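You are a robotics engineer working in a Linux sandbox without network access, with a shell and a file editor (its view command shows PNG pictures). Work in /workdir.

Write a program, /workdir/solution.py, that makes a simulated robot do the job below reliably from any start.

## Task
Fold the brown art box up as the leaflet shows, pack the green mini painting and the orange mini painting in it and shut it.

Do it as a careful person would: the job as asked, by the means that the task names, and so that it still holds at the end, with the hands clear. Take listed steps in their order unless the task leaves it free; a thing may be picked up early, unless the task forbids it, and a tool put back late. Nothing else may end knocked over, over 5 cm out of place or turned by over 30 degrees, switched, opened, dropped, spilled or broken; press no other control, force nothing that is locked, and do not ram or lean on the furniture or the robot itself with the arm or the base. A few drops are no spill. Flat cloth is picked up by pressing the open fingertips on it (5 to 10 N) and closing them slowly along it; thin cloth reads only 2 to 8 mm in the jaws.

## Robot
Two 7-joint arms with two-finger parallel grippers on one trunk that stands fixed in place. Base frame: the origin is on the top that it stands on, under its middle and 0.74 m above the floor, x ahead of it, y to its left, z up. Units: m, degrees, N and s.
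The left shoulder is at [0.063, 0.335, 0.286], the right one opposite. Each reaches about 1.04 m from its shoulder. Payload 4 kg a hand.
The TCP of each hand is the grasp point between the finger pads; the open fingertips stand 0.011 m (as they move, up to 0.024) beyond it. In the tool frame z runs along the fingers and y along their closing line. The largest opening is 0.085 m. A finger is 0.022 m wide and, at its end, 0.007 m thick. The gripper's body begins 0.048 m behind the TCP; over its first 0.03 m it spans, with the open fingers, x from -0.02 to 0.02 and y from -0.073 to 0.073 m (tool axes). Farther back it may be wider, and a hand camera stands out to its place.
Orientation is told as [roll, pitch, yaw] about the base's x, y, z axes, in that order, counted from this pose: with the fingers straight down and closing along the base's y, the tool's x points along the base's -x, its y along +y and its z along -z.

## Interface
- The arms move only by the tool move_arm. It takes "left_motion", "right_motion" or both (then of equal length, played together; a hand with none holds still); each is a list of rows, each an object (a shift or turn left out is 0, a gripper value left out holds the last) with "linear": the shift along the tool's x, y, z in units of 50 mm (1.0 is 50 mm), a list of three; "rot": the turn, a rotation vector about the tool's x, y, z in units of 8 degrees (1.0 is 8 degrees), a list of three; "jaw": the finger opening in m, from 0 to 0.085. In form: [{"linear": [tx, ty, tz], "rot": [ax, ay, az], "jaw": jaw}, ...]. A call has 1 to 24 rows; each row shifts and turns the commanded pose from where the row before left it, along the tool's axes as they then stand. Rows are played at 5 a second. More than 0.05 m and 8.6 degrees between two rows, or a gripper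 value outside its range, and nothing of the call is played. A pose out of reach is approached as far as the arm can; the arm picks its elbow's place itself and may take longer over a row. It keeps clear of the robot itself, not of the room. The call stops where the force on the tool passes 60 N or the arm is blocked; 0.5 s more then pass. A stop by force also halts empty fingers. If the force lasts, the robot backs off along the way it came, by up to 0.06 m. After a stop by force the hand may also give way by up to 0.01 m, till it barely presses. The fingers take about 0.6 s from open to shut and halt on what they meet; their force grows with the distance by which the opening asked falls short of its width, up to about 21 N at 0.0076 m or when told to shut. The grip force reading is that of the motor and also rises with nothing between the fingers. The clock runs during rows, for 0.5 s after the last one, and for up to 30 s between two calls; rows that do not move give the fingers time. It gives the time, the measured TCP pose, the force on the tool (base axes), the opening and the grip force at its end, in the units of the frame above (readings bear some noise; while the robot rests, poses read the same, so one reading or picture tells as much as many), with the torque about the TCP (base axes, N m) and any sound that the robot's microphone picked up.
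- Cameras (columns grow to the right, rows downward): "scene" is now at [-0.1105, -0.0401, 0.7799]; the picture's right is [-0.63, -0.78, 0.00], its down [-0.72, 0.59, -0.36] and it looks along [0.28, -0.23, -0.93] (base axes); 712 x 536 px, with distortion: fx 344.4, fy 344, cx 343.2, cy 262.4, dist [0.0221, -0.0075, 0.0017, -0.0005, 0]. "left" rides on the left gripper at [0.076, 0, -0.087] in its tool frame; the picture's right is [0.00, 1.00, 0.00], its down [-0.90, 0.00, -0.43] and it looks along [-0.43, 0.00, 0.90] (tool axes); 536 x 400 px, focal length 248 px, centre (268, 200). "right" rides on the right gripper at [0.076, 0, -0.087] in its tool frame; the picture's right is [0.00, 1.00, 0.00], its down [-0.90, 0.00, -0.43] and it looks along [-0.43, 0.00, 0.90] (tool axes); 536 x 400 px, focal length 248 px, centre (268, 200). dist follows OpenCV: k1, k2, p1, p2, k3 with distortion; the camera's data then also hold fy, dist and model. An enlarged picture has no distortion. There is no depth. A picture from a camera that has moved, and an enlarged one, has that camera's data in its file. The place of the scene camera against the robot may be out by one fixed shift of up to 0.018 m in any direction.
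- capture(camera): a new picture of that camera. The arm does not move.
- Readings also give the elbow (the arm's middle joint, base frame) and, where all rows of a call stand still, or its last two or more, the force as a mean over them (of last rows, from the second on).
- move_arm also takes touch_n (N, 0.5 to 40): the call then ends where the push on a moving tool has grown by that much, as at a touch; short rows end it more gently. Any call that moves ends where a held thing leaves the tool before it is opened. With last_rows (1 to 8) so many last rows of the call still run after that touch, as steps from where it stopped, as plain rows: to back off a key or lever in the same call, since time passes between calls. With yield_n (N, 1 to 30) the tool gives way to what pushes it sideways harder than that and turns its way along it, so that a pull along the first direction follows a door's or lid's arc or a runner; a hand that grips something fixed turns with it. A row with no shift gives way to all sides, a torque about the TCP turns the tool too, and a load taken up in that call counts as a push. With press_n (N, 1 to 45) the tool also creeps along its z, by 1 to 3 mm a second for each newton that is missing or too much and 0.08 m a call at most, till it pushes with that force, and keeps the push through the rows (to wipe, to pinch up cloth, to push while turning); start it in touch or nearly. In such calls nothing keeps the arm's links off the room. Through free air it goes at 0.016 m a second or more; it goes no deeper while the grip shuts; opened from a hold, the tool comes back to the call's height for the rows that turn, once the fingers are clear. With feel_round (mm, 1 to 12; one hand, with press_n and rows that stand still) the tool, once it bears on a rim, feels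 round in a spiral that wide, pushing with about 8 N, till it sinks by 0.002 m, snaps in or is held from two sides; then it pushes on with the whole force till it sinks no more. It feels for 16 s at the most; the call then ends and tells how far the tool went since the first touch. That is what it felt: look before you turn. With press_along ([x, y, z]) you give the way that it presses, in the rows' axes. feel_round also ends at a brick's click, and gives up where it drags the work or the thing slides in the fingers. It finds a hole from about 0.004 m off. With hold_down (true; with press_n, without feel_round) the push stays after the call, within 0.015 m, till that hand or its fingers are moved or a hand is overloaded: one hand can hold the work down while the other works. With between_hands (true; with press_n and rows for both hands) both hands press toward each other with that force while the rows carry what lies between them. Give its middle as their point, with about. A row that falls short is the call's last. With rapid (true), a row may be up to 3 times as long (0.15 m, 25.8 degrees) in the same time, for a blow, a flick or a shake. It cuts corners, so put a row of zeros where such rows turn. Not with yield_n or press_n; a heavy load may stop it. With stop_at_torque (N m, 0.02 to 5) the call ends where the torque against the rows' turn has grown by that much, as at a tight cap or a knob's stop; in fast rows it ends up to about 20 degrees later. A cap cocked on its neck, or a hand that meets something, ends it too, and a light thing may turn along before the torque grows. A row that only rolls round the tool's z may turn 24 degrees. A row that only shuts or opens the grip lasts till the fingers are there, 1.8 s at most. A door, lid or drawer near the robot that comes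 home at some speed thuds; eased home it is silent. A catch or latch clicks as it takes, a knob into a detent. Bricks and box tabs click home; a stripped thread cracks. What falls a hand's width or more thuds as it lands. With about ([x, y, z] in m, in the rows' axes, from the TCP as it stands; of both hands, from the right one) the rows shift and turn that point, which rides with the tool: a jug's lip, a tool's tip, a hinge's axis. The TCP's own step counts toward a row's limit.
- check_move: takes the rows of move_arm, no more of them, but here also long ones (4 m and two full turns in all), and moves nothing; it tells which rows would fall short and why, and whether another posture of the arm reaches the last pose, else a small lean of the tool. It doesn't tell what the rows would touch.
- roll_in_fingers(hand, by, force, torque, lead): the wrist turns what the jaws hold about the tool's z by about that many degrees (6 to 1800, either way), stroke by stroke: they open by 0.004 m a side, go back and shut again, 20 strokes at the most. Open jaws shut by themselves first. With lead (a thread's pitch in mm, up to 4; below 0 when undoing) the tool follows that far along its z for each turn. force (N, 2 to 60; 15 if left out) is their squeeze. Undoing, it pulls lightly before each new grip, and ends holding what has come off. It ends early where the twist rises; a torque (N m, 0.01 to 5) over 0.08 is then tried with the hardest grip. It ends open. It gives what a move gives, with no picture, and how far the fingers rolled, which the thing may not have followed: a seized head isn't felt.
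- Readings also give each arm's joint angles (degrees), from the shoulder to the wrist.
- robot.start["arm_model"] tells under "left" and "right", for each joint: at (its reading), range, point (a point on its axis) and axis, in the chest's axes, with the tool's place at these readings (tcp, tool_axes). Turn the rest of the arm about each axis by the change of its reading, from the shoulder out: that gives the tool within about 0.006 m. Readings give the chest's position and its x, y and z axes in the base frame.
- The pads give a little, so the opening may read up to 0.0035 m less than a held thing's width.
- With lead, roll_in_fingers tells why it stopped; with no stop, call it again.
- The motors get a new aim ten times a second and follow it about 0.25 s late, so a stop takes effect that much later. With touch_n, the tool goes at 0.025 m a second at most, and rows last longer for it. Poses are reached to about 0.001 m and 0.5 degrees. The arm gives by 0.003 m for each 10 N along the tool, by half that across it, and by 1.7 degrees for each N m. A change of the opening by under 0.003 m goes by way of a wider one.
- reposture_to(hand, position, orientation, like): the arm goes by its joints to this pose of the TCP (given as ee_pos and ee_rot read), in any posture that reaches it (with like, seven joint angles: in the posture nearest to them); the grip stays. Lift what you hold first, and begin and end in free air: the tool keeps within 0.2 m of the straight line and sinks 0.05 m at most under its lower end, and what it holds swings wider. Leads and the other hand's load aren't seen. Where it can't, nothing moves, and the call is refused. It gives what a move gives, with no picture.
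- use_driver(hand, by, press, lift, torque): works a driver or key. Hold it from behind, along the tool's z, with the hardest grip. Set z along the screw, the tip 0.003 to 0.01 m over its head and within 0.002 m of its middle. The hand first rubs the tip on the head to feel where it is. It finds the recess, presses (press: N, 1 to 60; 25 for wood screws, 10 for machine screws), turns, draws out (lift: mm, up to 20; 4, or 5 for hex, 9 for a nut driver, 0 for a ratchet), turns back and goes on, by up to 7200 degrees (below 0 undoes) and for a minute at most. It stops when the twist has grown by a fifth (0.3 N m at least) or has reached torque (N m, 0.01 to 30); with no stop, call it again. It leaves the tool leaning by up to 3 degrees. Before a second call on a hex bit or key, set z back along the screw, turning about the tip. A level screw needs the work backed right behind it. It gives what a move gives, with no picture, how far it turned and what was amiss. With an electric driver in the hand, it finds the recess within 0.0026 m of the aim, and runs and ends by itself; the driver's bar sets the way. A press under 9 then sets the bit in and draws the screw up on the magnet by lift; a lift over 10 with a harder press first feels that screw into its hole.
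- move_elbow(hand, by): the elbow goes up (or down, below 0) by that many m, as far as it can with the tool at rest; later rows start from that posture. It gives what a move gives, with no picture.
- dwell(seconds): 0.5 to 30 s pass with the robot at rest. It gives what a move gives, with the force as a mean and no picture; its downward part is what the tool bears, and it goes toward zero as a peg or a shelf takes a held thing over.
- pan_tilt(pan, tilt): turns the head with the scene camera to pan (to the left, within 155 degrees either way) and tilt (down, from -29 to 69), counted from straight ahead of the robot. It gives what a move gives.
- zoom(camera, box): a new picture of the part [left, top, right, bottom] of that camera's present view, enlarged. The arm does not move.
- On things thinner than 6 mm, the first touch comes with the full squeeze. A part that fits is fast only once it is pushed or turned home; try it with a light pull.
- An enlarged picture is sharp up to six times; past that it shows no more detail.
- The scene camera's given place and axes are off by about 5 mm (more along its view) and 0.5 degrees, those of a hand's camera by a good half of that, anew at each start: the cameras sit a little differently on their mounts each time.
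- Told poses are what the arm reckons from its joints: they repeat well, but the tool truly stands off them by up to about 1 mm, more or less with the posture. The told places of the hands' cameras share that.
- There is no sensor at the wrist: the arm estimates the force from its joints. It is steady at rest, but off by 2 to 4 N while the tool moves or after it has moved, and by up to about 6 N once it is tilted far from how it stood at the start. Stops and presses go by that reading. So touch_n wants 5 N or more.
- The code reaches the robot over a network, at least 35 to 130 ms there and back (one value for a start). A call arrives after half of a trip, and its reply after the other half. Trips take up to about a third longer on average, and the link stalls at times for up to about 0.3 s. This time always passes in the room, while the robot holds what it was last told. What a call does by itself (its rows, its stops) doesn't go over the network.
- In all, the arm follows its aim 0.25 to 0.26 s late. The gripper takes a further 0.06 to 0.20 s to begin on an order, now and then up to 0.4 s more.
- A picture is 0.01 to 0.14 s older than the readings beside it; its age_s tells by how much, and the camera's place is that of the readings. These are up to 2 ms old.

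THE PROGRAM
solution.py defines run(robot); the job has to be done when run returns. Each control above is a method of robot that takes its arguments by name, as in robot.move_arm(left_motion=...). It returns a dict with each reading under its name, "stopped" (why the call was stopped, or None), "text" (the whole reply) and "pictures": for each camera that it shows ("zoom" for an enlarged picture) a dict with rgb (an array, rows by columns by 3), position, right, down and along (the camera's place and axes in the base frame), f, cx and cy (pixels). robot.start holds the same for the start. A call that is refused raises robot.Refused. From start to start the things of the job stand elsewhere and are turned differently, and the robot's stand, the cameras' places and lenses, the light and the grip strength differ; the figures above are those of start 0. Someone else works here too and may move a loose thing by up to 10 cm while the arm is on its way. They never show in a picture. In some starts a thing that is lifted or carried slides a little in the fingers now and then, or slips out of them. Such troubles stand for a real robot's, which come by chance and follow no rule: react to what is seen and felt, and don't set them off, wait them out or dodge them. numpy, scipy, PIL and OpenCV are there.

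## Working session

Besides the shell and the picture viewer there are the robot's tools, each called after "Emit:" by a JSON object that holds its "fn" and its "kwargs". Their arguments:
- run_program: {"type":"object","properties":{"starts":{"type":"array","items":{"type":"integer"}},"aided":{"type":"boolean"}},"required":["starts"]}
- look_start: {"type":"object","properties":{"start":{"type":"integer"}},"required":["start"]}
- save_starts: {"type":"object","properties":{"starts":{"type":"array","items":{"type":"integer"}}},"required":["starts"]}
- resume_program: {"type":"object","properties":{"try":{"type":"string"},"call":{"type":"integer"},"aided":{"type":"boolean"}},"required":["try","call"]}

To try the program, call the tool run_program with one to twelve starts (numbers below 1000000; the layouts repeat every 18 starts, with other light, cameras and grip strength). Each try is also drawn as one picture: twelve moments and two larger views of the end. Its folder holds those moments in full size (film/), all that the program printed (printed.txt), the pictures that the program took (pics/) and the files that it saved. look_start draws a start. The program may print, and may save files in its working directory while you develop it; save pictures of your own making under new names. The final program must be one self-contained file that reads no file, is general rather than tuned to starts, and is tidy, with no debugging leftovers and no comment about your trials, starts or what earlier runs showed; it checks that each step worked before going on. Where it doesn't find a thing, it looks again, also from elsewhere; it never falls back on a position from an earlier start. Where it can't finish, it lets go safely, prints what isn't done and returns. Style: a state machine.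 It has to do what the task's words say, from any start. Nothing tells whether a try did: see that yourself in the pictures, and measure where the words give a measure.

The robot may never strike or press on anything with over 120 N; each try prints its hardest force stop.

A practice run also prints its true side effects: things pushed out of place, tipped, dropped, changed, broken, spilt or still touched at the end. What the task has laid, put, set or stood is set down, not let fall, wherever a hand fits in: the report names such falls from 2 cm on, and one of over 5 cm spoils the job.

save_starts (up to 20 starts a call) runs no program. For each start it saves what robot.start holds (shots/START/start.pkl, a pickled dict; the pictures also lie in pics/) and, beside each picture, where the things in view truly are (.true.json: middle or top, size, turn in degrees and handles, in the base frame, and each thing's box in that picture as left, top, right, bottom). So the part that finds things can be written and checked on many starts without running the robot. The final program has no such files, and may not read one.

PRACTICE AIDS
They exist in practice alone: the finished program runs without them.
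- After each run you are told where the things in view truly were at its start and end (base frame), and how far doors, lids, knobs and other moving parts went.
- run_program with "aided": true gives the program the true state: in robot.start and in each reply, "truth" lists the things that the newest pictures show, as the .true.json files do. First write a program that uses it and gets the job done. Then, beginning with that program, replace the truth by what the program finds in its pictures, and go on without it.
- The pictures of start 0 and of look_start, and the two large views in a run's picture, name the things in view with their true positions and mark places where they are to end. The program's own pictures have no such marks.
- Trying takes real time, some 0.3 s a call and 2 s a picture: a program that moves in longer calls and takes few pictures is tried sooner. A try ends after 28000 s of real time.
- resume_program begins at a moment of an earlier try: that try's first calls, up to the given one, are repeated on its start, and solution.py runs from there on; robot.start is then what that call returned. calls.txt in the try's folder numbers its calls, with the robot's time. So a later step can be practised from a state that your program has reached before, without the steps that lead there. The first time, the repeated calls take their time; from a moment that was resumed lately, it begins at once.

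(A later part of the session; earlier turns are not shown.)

View /tmp/m0.png

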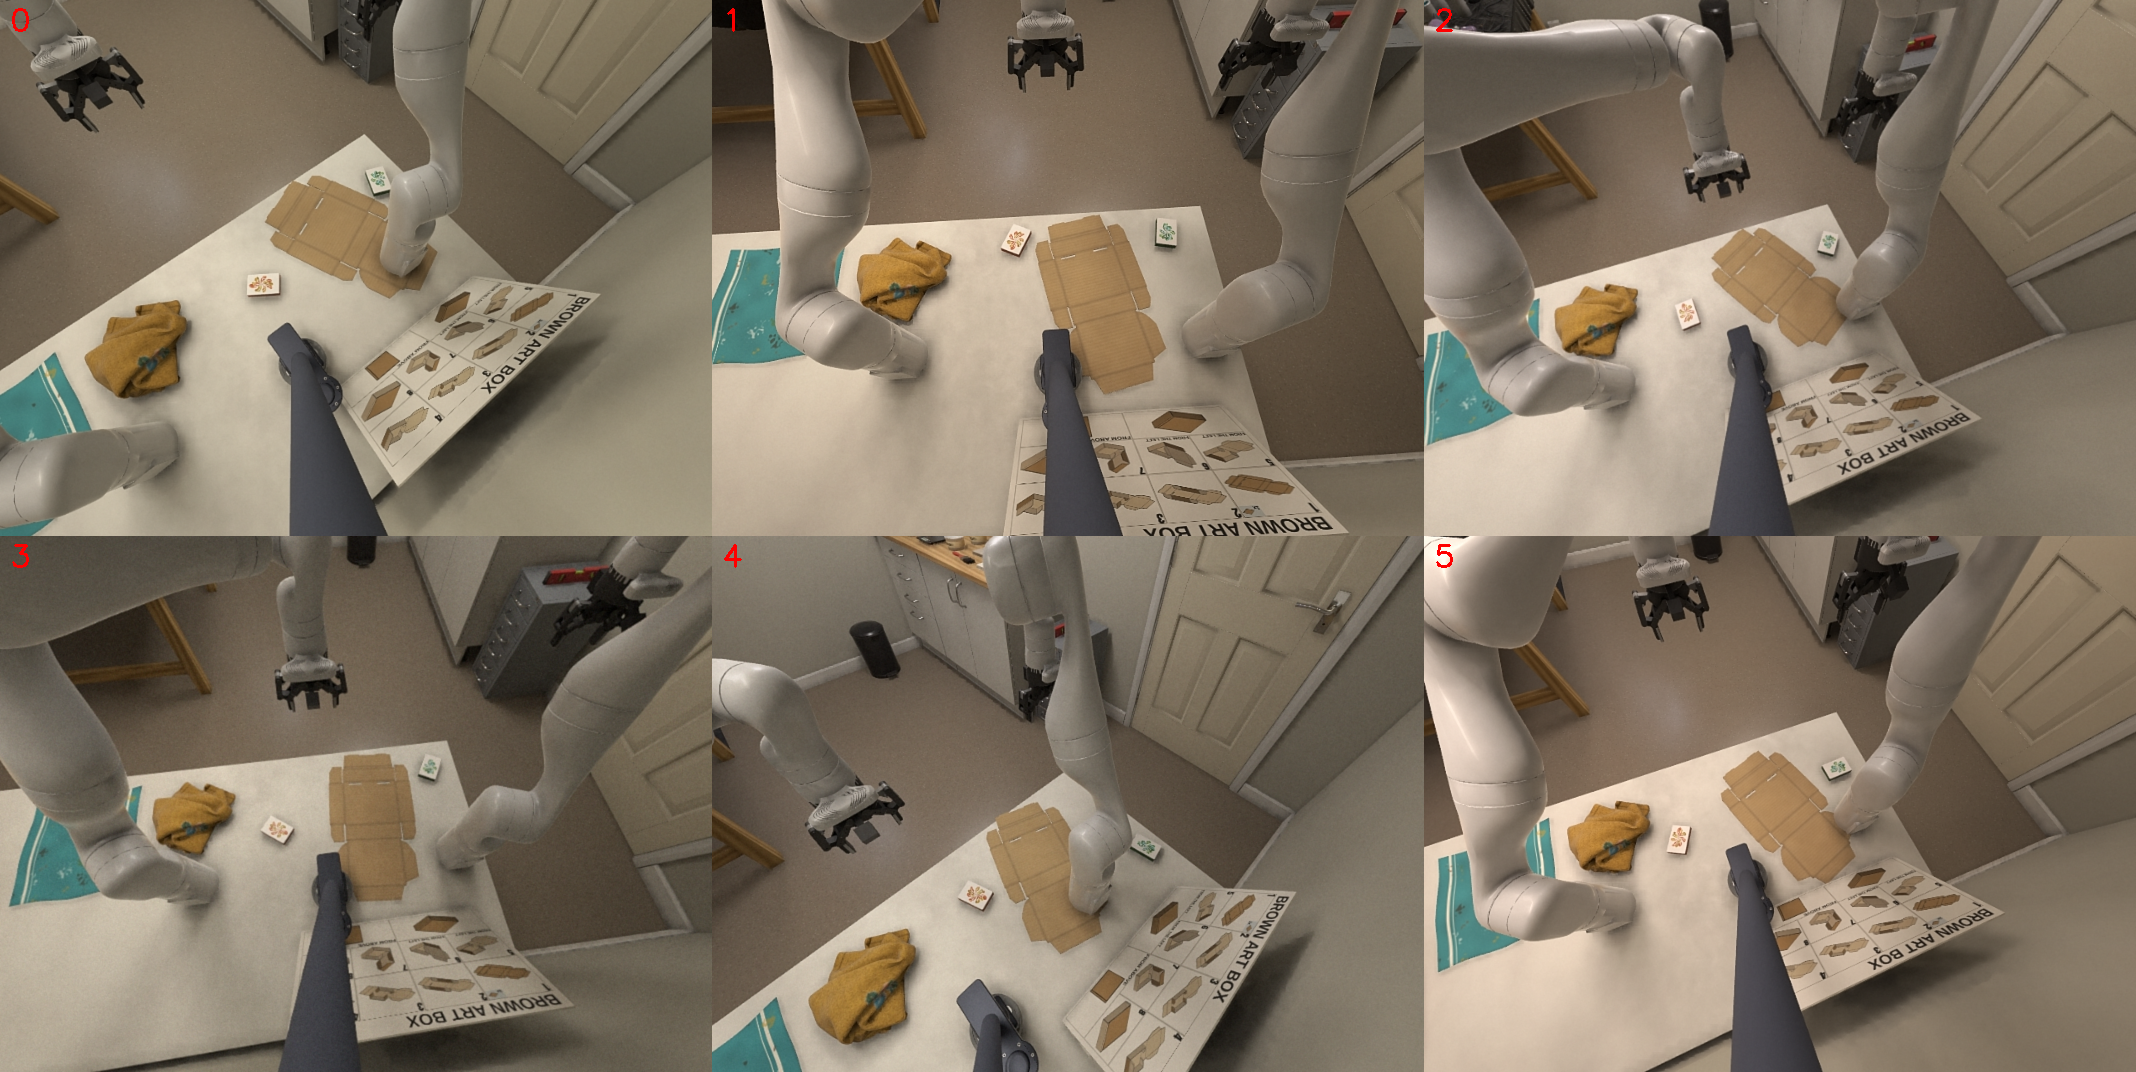

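View /tmp/m1.png

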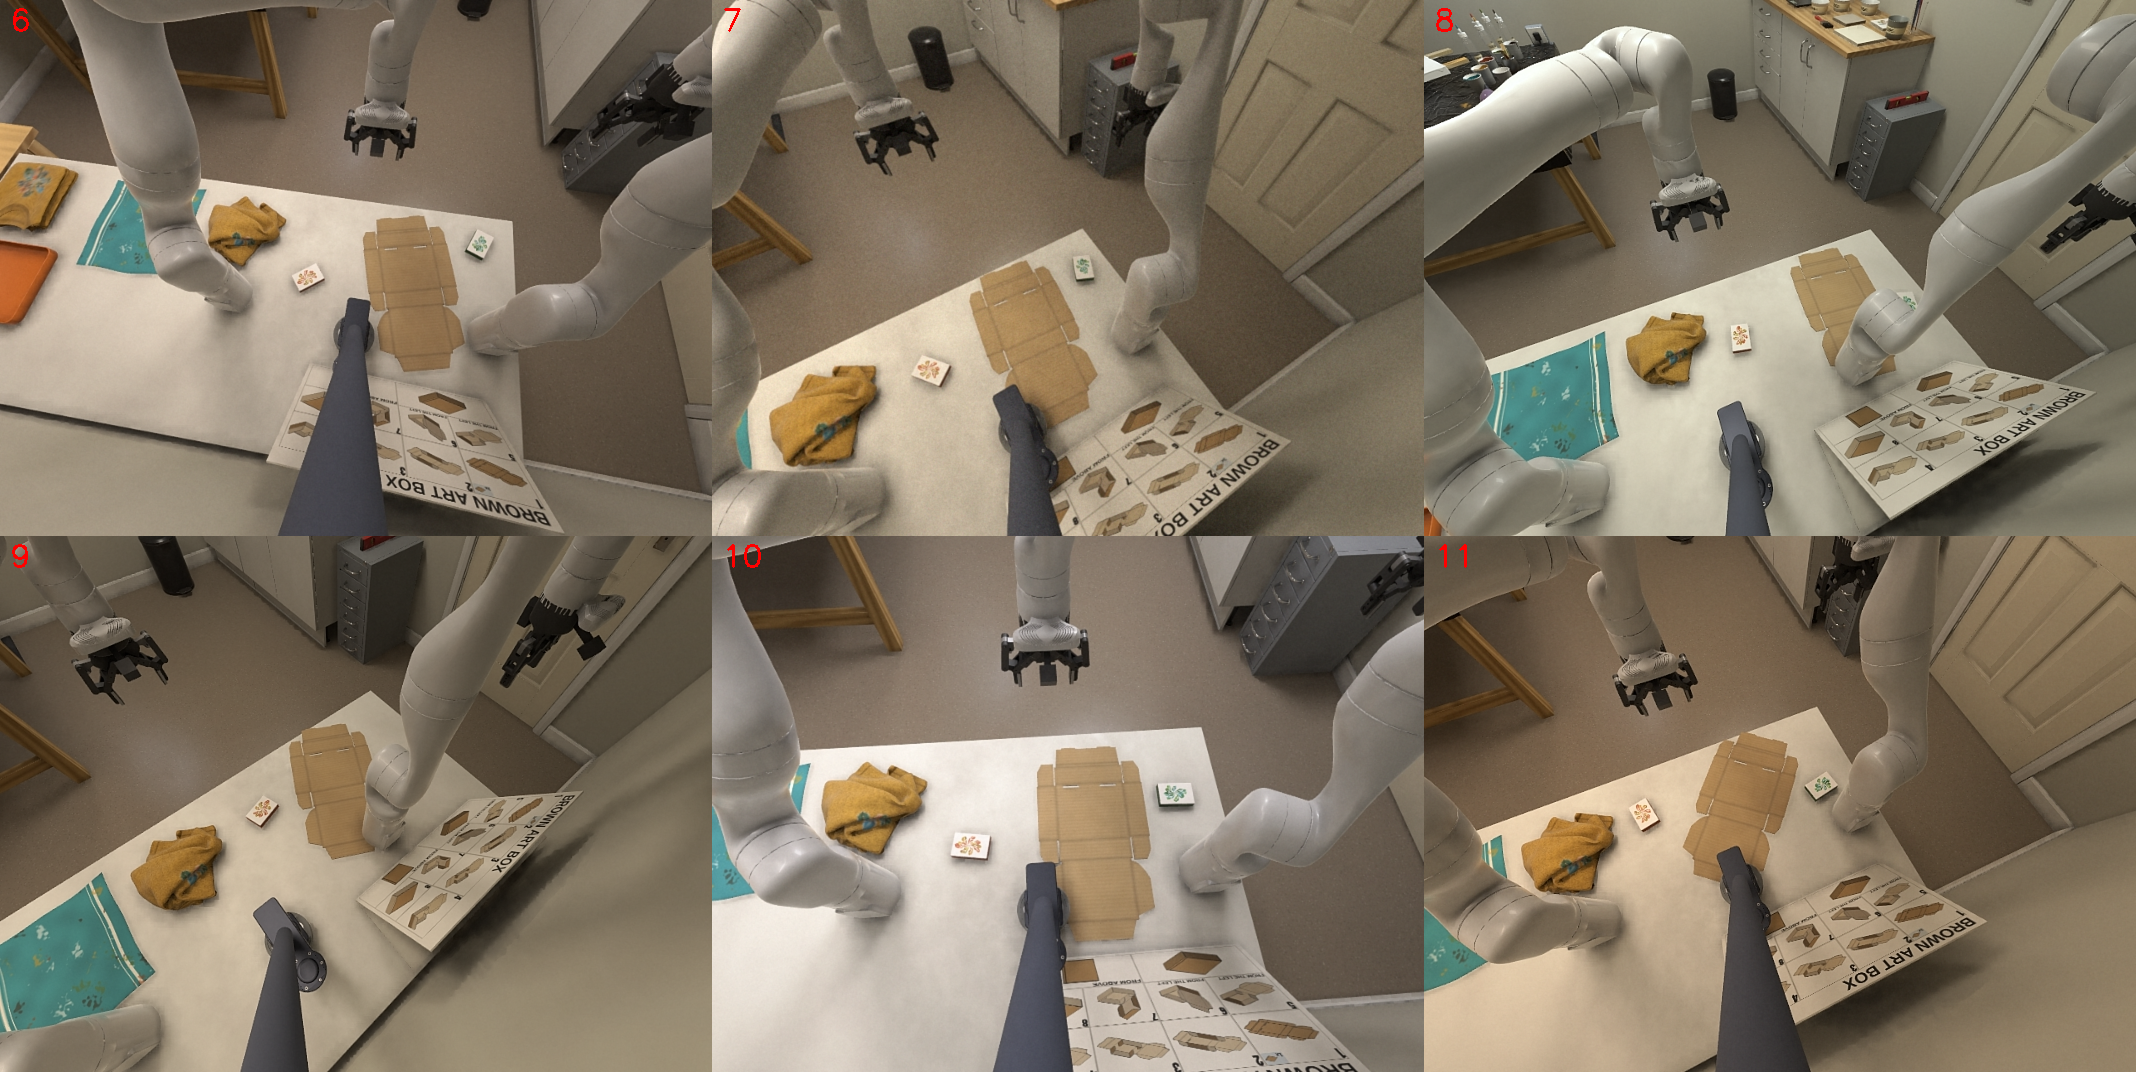

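View /tmp/m2.png

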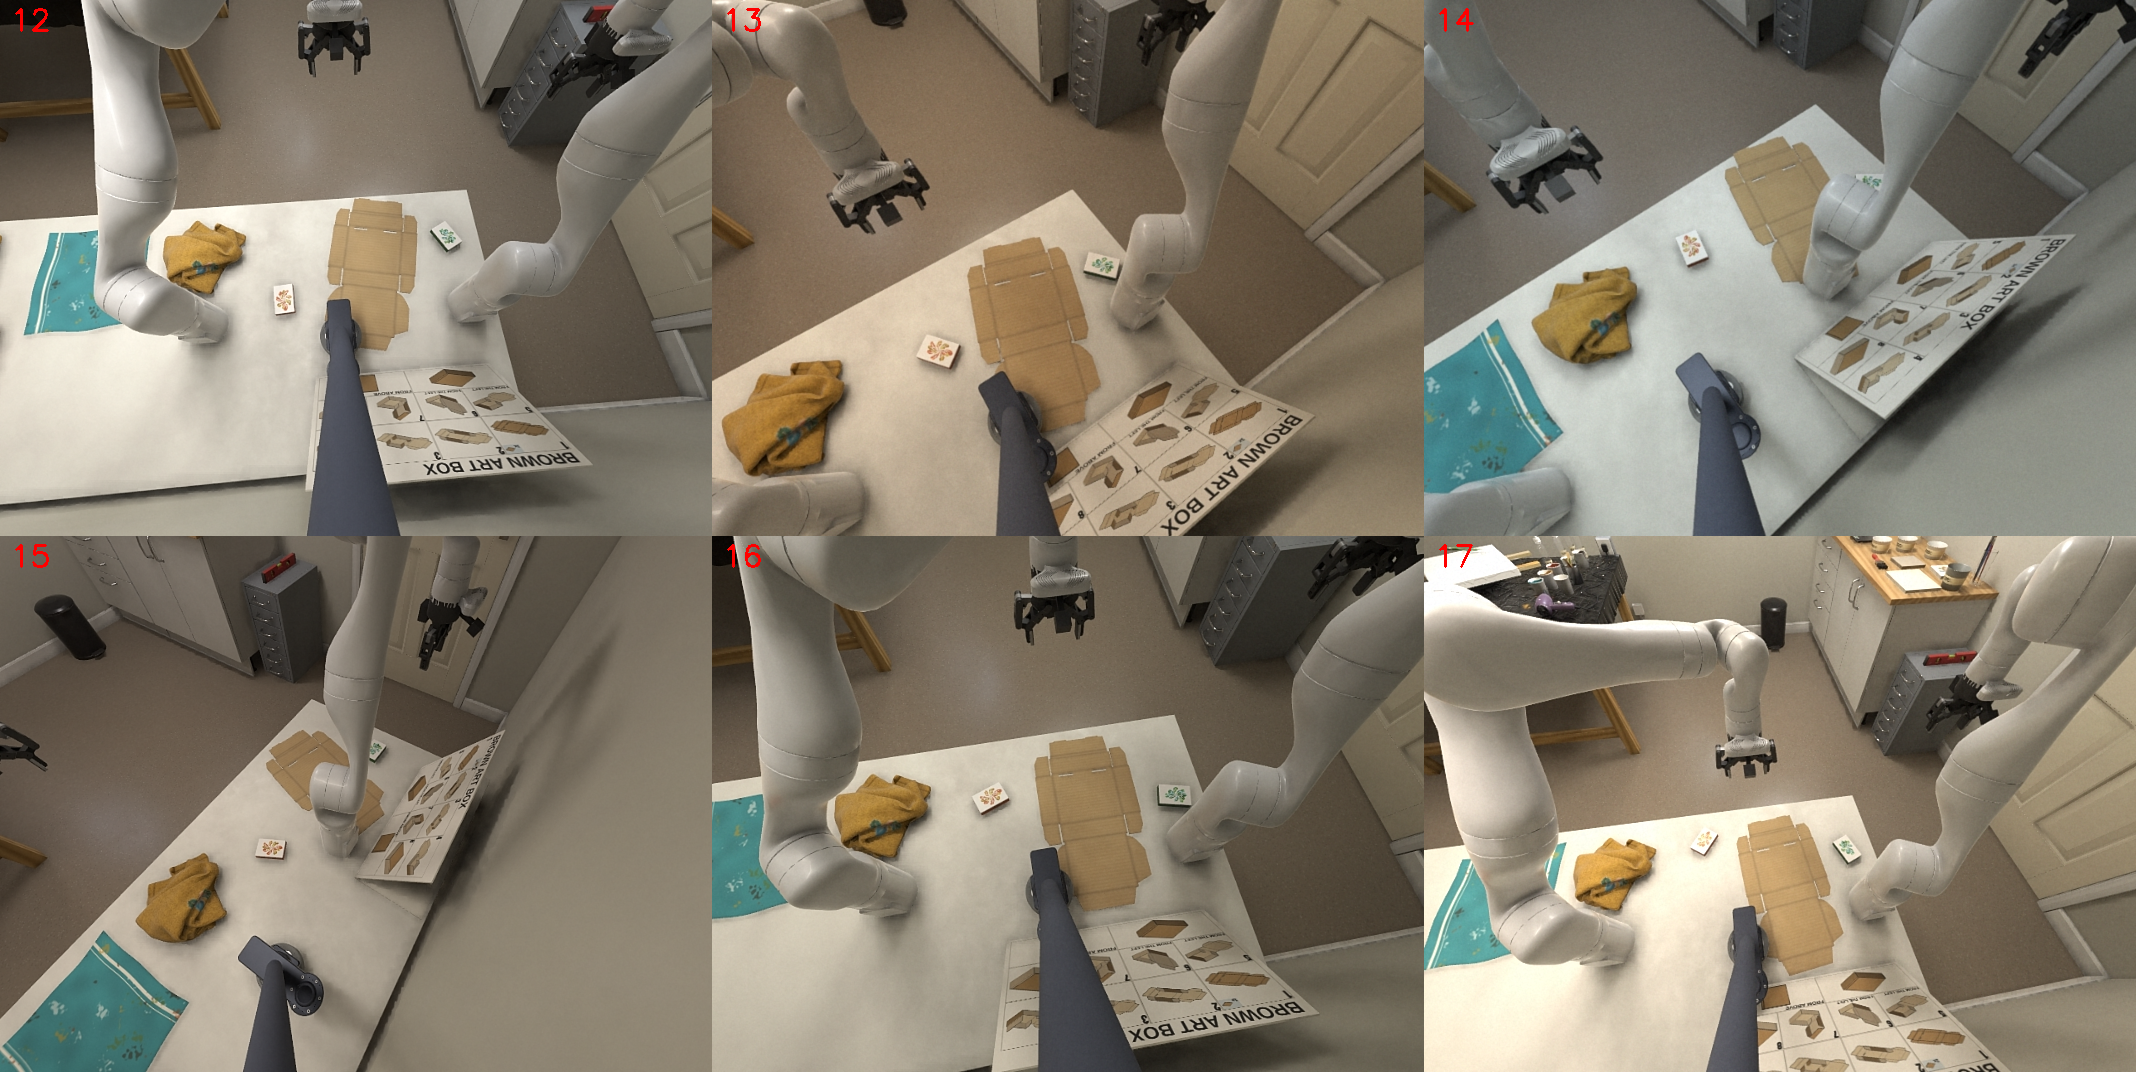

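```bash
cd /workdir; cat > solution.py <<'E'
import numpy as np
def run(robot):
    r=robot.pan_tilt(pan=-130,tilt=69)
    print(r['text'])
    r=robot.capture(camera='scene')
    print(r['text'])
    p=r['pictures']['scene']
    def proj(P):
        d=np.array(P)-p['position']
        return p['cx']+p['f']*d@p['right']/(d@p['along']), p['cy']+p['f']*d@p['down']/(d@p['along'])
    u,v=proj([-0.128,-0.475,0.133])
    print(u,v)
    for b in ([u-130,v-100,u+130,v+100],[u-130,v-90,u,v+10],[u,v-90,u+130,v+10],[u-130,v-10,u,v+90],[u,v-10,u+130,v+90]):
        r=robot.zoom(camera='scene',box=[int(x) for x in b])
        print(r['text'])
    print(r['truth'] if 'truth' in r else None)
E
```

```text
(no output)
```

Emit:
{"fn": "run_program", "kwargs": {"starts": [15], "aided": true}}

```text
start 15: the program ran to its end; ended at 2 s after 7 calls; force stops 0; side effects: none; picture: runs/002_start15/film.png
truly, at the start (base frame, m): brown art box middle [0.262, -0.5, 0.002], turned 73.0 degrees; green mini painting middle [0.131, -0.662, 0.008], turned -2.0 degrees; brown art box inside top [0.261, -0.5, 0.003], turned 73.0 degrees; orange mini painting middle [0.203, -0.21, 0.008], turned -63.0 degrees; brown art box left back ear middle [0.15, -0.568, 0.002], turned to 0.0 degrees (shut 90.0, open 0.0); brown art box left side middle [0.233, -0.594, 0.002], turned to 0.0 degrees (shut 90.0, open 0.0); brown art box left lid wing middle [0.07, -0.533, 0.002], turned to 0.0 degrees (shut 90.0, open 0.0); yellow t-shirt middle [0.294, 0.013, 0.022], its own corners (two of the hem, then the upper outer ends) [[0.344, 0.036, 0.003], [0.29, 0.007, 0.002], [0.262, 0.075, 0.001], [0.338, -0.102, 0.002]], the middle of its top edge [0.249, -0.022, 0.002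], 22% lying open; brown art box left front ear middle [0.319, -0.621, 0.002], turned to -0.0 degrees (shut 90.0, open 0.0); box leaflet middle [-0.128, -0.475, 0.133], turned 90.0 degrees
truly, at the end (base frame, m): brown art box middle [0.262, -0.5, 0.002], turned 73.0 degrees; green mini painting middle [0.131, -0.662, 0.008], turned -2.0 degrees; brown art box inside top [0.261, -0.5, 0.003], turned 73.0 degrees; orange mini painting middle [0.203, -0.21, 0.008], turned -63.0 degrees; brown art box left back ear middle [0.15, -0.568, 0.002], turned to 0.0 degrees (shut 90.0, open 0.0); brown art box left side middle [0.233, -0.594, 0.002], turned to 0.0 degrees (shut 90.0, open 0.0); brown art box left lid wing middle [0.07, -0.533, 0.002], turned to 0.0 degrees (shut 90.0, open 0.0); yellow t-shirt middle [0.294, 0.013, 0.022], its own corners (two of the hem, then the upper outer ends) [[0.344, 0.036, 0.003], [0.29, 0.007, 0.002], [0.262, 0.075, 0.001], [0.338, -0.102, 0.002]], the middle of its top edge [0.249, -0.022, 0.002], 22% lying open; brown art box left front ear middle [0.319, -0.621, 0.002], turned to -0.0 degrees (shut 90.0, open 0.0); box leaflet middle [-0.128, -0.475, 0.133], turned 90.0 degrees
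truly, parts that move: brown art box left back ear turns from 90 (shut) to 0 (open) degrees: 0 at the start, 0 to 0 on the way, 0 at the end; brown art box left side turns from 90 (shut) to 0 (open) degrees: 0 at the start, 0 to 0 on the way, 0 at the end; brown art box left lid wing turns from 90 (shut) to 0 (open) degrees: 0 at the start, 0 to 0 on the way, 0 at the end; brown art box left front ear turns from 90 (shut) to 0 (open) degrees: -0 at the start, -0 to -0 on the way, -0 at the end
.2, -0.1]
right_ft_torque: [0.04, -0.1, -0.03]
right_grip_width: 0.0851
right_grasp_force: 0.1
right_joint angles: [-72.7, 23.8, 26.0, 80.1, -10.4, 78.5, -81.1]
right_elbow: [0.106, -0.496, 0.6701]
chest position: [0.0, -0.0, 0.2858]
chest axes: [[1.0, 0.0, 0.0], [0.0, 1.0, 0.0], [0.0, 0.0, 1.0]]
head pan, tilt: [-129.9, 68.8]
taken
202.03772186291036 250.94374246445264
2.70 times; it has an f, cx and cy of its own
5.41 times; it has an f, cx and cy of its own
5.39 times; it has an f, cx and cy of its own
5.41 times; it has an f, cx and cy of its own
5.40 times; it has an f, cx and cy of its own
[{'name': 'brown art box', 'centre': [0.262, -0.5, 0.002], 'size': [0.153, 0.133, 0.003], 'yaw': 73.0, 'tilt': 0, 'foot_top_z': [0.0, 0.003]}, {'name': 'green mini painting', 'centre': [0.131, -0.662, 0.008], 'size': [0.051, 0.076, 0.016], 'yaw': -2.0, 'tilt': 0, 'foot_top_z': [0.0, 0.016]}, {'name': 'brown art box inside', 'top': [0.261, -0.5, 0.003], 'size': [0.126, 0.096], 'yaw': 73.0}, {'name': 'orange mini painting', 'centre': [0.203, -0.21, 0.008], 'size': [0.051, 0.076, 0.016], 'yaw': -63.0, 'tilt': 0, 'foot_top_z': [0.0, 0.016]}, {'name': 'brown art box left back ear', 'centre': [0.15, -0.568, 0.002], 'handles': [[0.135, -0.554, 0.002]], 'moves': 'turns', 'axis': [0.3, 0.95, 0.0],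 'pivot': [0.173, -0.576, 0.002], 'now': 0.0, 'shut_open': [90.0, 0.0]}, {'name': 'brown art box left side', 'centre': [0.233, -0.594, 0.002], 'moves': 'turns', 'axis': [-0.95, 0.3, 0.0], 'pivot': [0.24, -0.574, 0.002], 'now': 0.0, 'shut_open': [90.0, 0.0]}, {'name': 'brown art box left lid wing', 'centre': [0.07, -0.533, 0.002], 'handles': [[0.058, -0.54, 0.002]], 'moves': 'turns', 'axis': [-0.95, 0.3, 0.0], 'pivot': [0.077, -0.518, 0.002], 'now': 0.0, 'shut_open': [90.0, 0.0]}, {'name': 'yellow t-shirt', 'centre': [0.294, 0.013, 0.022], 'corners': [[0.291, 0.108, 0.017], [0.188, -0.018, 0.01], [0.35, -0.104, 0.005], [0.404, 0.031, 0.015]], 'top_z': 0.065, 'own_corners': [[0.344, 0.036, 0.003], [0.29, 0.007, 0.002], [0.262, 0.075, 0.001], [0.338, -0.102, 0.002]], 'lies_open': 0.22, 'neck': [0.249, -0.022, 0.002]}, {'name': 'brown art box left front ear', 'centre': [0.319, -0.621, 0.002], 'handles': [[0.342, -0.619, 0.002]], 'moves': 'turns', 'axis': [-0.3, -0.95, 0.0], 'pivot': [0.293, -0.614, 0.002], 'now': -0.0, 'shut_open': [90.0, 0.0]}, {'name': 'box leaflet', 'centre': [-0.128, -0.475, 0.133], 'size': [0.42, 0.193, 0.265], 'yaw': 90.0, 'tilt': 0, 'foot_top_z': [0.0, 0.265]}]
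```

```bash
cd /workdir; ls -R runs/002_start15; cat runs/002_start15/calls.txt
```

```text
runs/002_start15:
calls.txt
film
film.png
pics
printed.txt
solution.py

runs/002_start15/film:
00_0s.png
01_0s.png
02_0s.png
03_2s.png
04_2s.png
05_2s.png
06_2s.png
07_2s.png
08_2s.png
09_2s.png
10_2s.png
11_2s.png

runs/002_start15/pics:
000_left.json
000_left.png
000_right.json
000_right.png
000_scene.json
000_scene.png
002_scene.json
002_scene.png
003_zoom.json
003_zoom.png
004_zoom.json
004_zoom.png
005_zoom.json
005_zoom.png
006_zoom.json
006_zoom.png
007_zoom.json
007_zoom.png
1 1.9 s pan_tilt
2 2.0 s capture
3 2.1 s zoom
4 2.2 s zoom
5 2.3 s zoom
6 2.4 s zoom
7 2.5 s zoom
```

View /workdir/runs/002_start15/film.png

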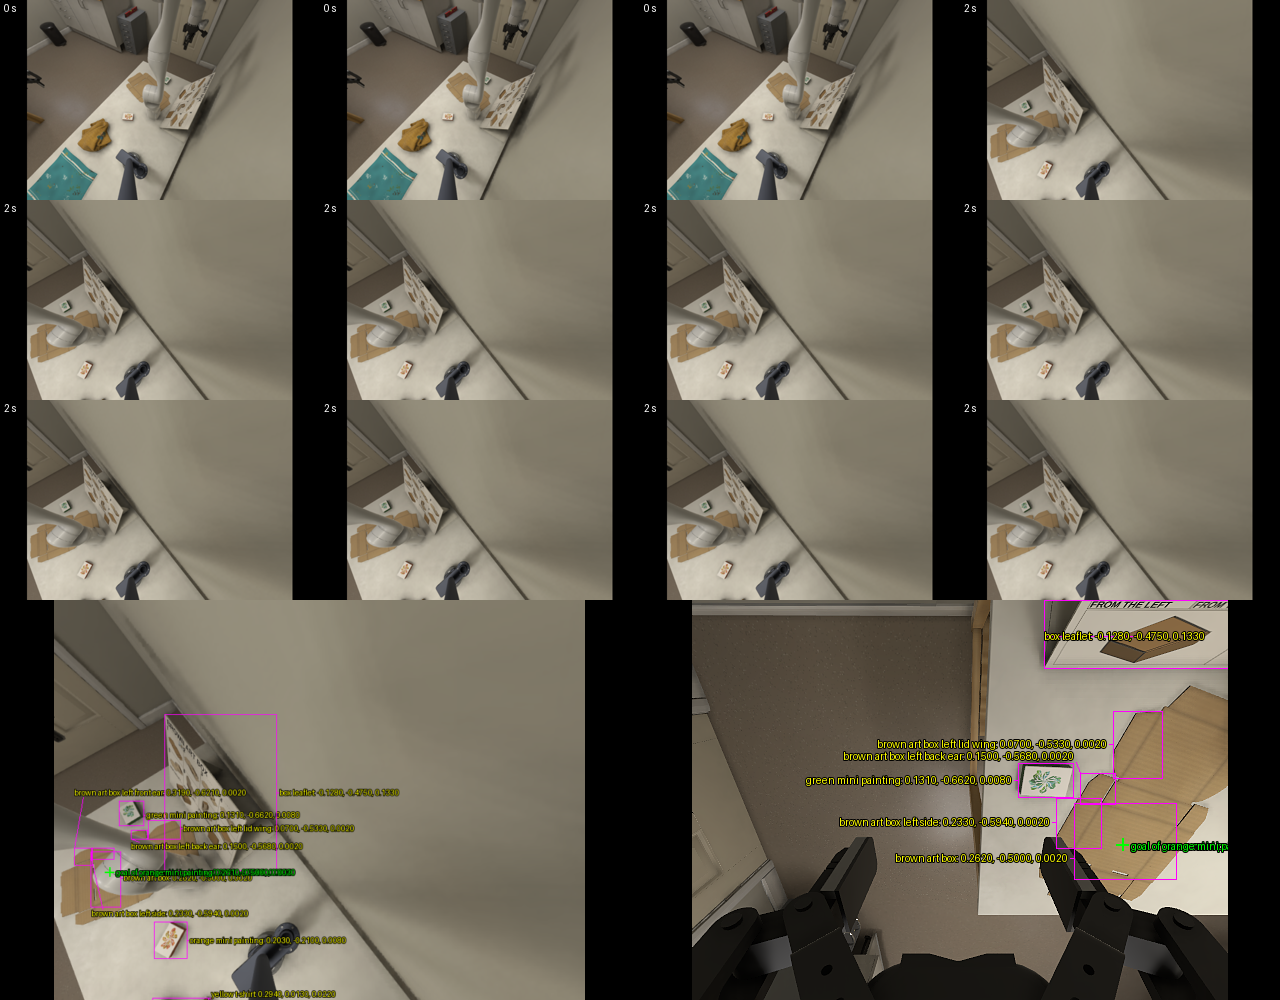

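```bash
cd /workdir; cat > solution.py <<'E'
import numpy as np
def run(robot):
    for b in ([335,265,615,495],[335,350,475,490],[400,290,540,430],[470,270,610,410],[250,160,450,310]):
        r=robot.zoom(camera='scene',box=[int(x) for x in b])
        print(r['text'])
E
```

```text
(no output)
```

Emit:
{"fn": "run_program", "kwargs": {"starts": [0], "aided": true}}

```text
start 0: the program ran to its end; ended at 0 s after 5 calls; force stops 0; side effects: none; picture: runs/003_start0/film.png
truly, at the start (base frame, m): brown art box middle [0.232, -0.256, 0.002], turned 114.0 degrees; green mini painting middle [0.256, -0.433, 0.008], turned 68.0 degrees; brown art box inside top [0.23, -0.257, 0.003], turned 114.0 degrees; orange mini painting middle [0.205, -0.031, 0.008], turned 145.0 degrees; brown art box left front ear middle [0.354, -0.309, 0.002], turned to -0.0 degrees (shut 90.0, open 0.0); brown art box left side middle [0.272, -0.346, 0.002], turned to 0.0 degrees (shut 90.0, open 0.0); brown art box inner wall middle [0.358, -0.201, 0.002], turned to 0.0 degrees (shut 90.0, open 0.0); brown art box wall top middle [0.336, -0.21, 0.002], turned to -0.0 degrees (shut 90.0, open 0.0); brown art box left back ear middle [0.191, -0.381, 0.002], turned to 0.0 degrees (shut 90.0, open 0.0); brown art box right front ear middle [0.275, -0.13, 0.002], turned to -0.0 degrees (shut 90.0, open 0.0); brown art box front wall middle [0.313, -0.22, 0.002], turned to -0.0 degrees (shut 90.0, open 0.0)
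truly, at the end (base frame, m): brown art box middle [0.232, -0.256, 0.002], turned 114.0 degrees; green mini painting middle [0.256, -0.433, 0.008], turned 68.0 degrees; brown art box inside top [0.23, -0.257, 0.003], turned 114.0 degrees; orange mini painting middle [0.205, -0.031, 0.008], turned 145.0 degrees; brown art box left front ear middle [0.354, -0.309, 0.002], turned to -0.0 degrees (shut 90.0, open 0.0); brown art box left side middle [0.272, -0.346, 0.002], turned to 0.0 degrees (shut 90.0, open 0.0); brown art box inner wall middle [0.358, -0.201, 0.002], turned to 0.0 degrees (shut 90.0, open 0.0); brown art box wall top middle [0.336, -0.21, 0.002], turned to -0.0 degrees (shut 90.0, open 0.0); brown art box right front ear middle [0.275, -0.13, 0.002], turned to -0.0 degrees (shut 90.0, open 0.0); brown art box left back ear middle [0.191, -0.381, 0.002], turned to 0.0 degrees (shut 90.0, open 0.0); brown art box front wall middle [0.313, -0.22, 0.002], turned to -0.0 degrees (shut 90.0, open 0.0)
truly, parts that move: brown art box left front ear turns from 90 (shut) to 0 (open) degrees: -0 at the start, -0 to -0 on the way, -0 at the end; brown art box left side turns from 90 (shut) to 0 (open) degrees: 0 at the start, 0 to 0 on the way, 0 at the end; brown art box inner wall turns from 90 (shut) to 0 (open) degrees: 0 at the start, 0 to 0 on the way, 0 at the end; brown art box wall top turns from 90 (shut) to 0 (open) degrees: -0 at the start, -0 to -0 on the way, -0 at the end; brown art box left back ear turns from 90 (shut) to 0 (open) degrees: 0 at the start, 0 to 0 on the way, 0 at the end; brown art box right front ear turns from 90 (shut) to 0 (open) degrees: -0 at the start, -0 to -0 on the way, -0 at the end; brown art box front wall turns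 from 90 (shut) to 0 (open) degrees: -0 at the start, -0 to -0 on the way, -0 at the end
2.36 times; it has an f, cx and cy of its own
3.90 times; it has an f, cx and cy of its own
3.87 times; it has an f, cx and cy of its own
3.87 times; it has an f, cx and cy of its own
3.57 times; it has an f, cx and cy of its own
```

```bash
cd /workdir; ls runs/003_start0/pics; cat runs/003_start0/pics/001_zoom.json; cat > /tmp/leaf.py <<'E'
import cv2,json,numpy as np
def load(f):
    j=json.load(open(f+'.json')); return cv2.imread(f+'.png'),{k:np.array(v) for k,v in j.items()}
def proj(p,P):
    d=P-p['position']; z=d@p['along']
    return p['cx']+p['f']*(d@p['right'])/z,p['cy']+p['f']*(d@p['down'])/z
im,p=load('runs/003_start0/pics/001_zoom'); print(im.shape)
E
python3 /tmp/leaf.py
```

```text
000_left.json
000_left.png
000_right.json
000_right.png
000_scene.json
000_scene.png
001_zoom.json
001_zoom.png
002_zoom.json
002_zoom.png
003_zoom.json
003_zoom.png
004_zoom.json
004_zoom.png
005_zoom.json
005_zoom.png
{"position": [-0.1105, -0.0401, 0.7799], "right": [-0.6286, -0.7777, 0.0], "down": [-0.7248, 0.5859, -0.3624], "along": [0.2818, -0.2278, -0.932], "f": 814.3, "cx": 47.3, "cy": -5.4, "age_s": 0.044}(539, 712, 3)
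```

View /workdir/runs/003_start0/pics/001_zoom.png

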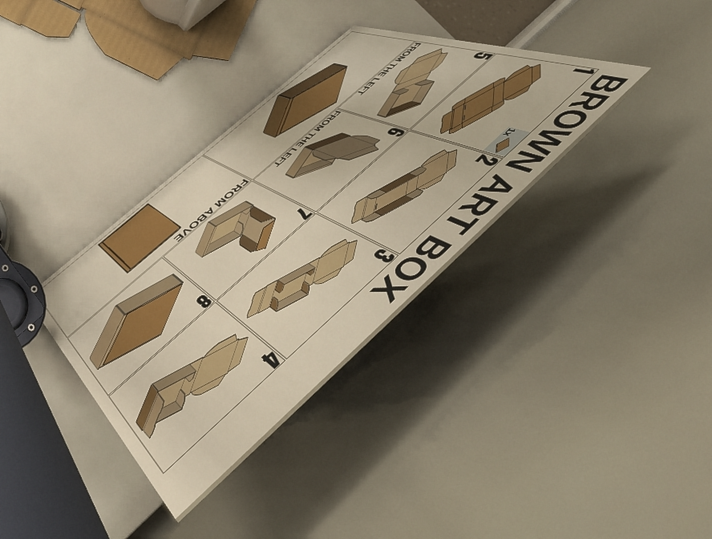

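```bash
cd /workdir; cat >> /tmp/leaf.py <<'E'
W,H=2000,1500
src=np.float32([[650,67],[177,520],[42,288],[353,27]])
dst=np.float32([[0,0],[W,0],[W,H],[0,H]])
Hm=cv2.getPerspectiveTransform(src,dst)
out=cv2.warpPerspective(im,Hm,(W,H),flags=cv2.INTER_CUBIC)
for k in (2,3,4):
    i2,q=load(f'runs/003_start0/pics/00{k}_zoom')
    s=p['f']/q['f']
    A=np.array([[s,0,p['cx']-s*q['cx']],[0,s,p['cy']-s*q['cy']],[0,0,1]])
    o=cv2.warpPerspective(i2,Hm@A,(W,H),flags=cv2.INTER_CUBIC)
    m=cv2.warpPerspective(np.ones(i2.shape[:2],np.uint8),Hm@A,(W,H),flags=cv2.INTER_NEAREST)
    m=cv2.erode(m,np.ones((15,15)))
    out[m>0]=o[m>0]
cv2.imwrite('/tmp/leaf.png',out)
E
python3 /tmp/leaf.py
```

```text
(539, 712, 3)
```

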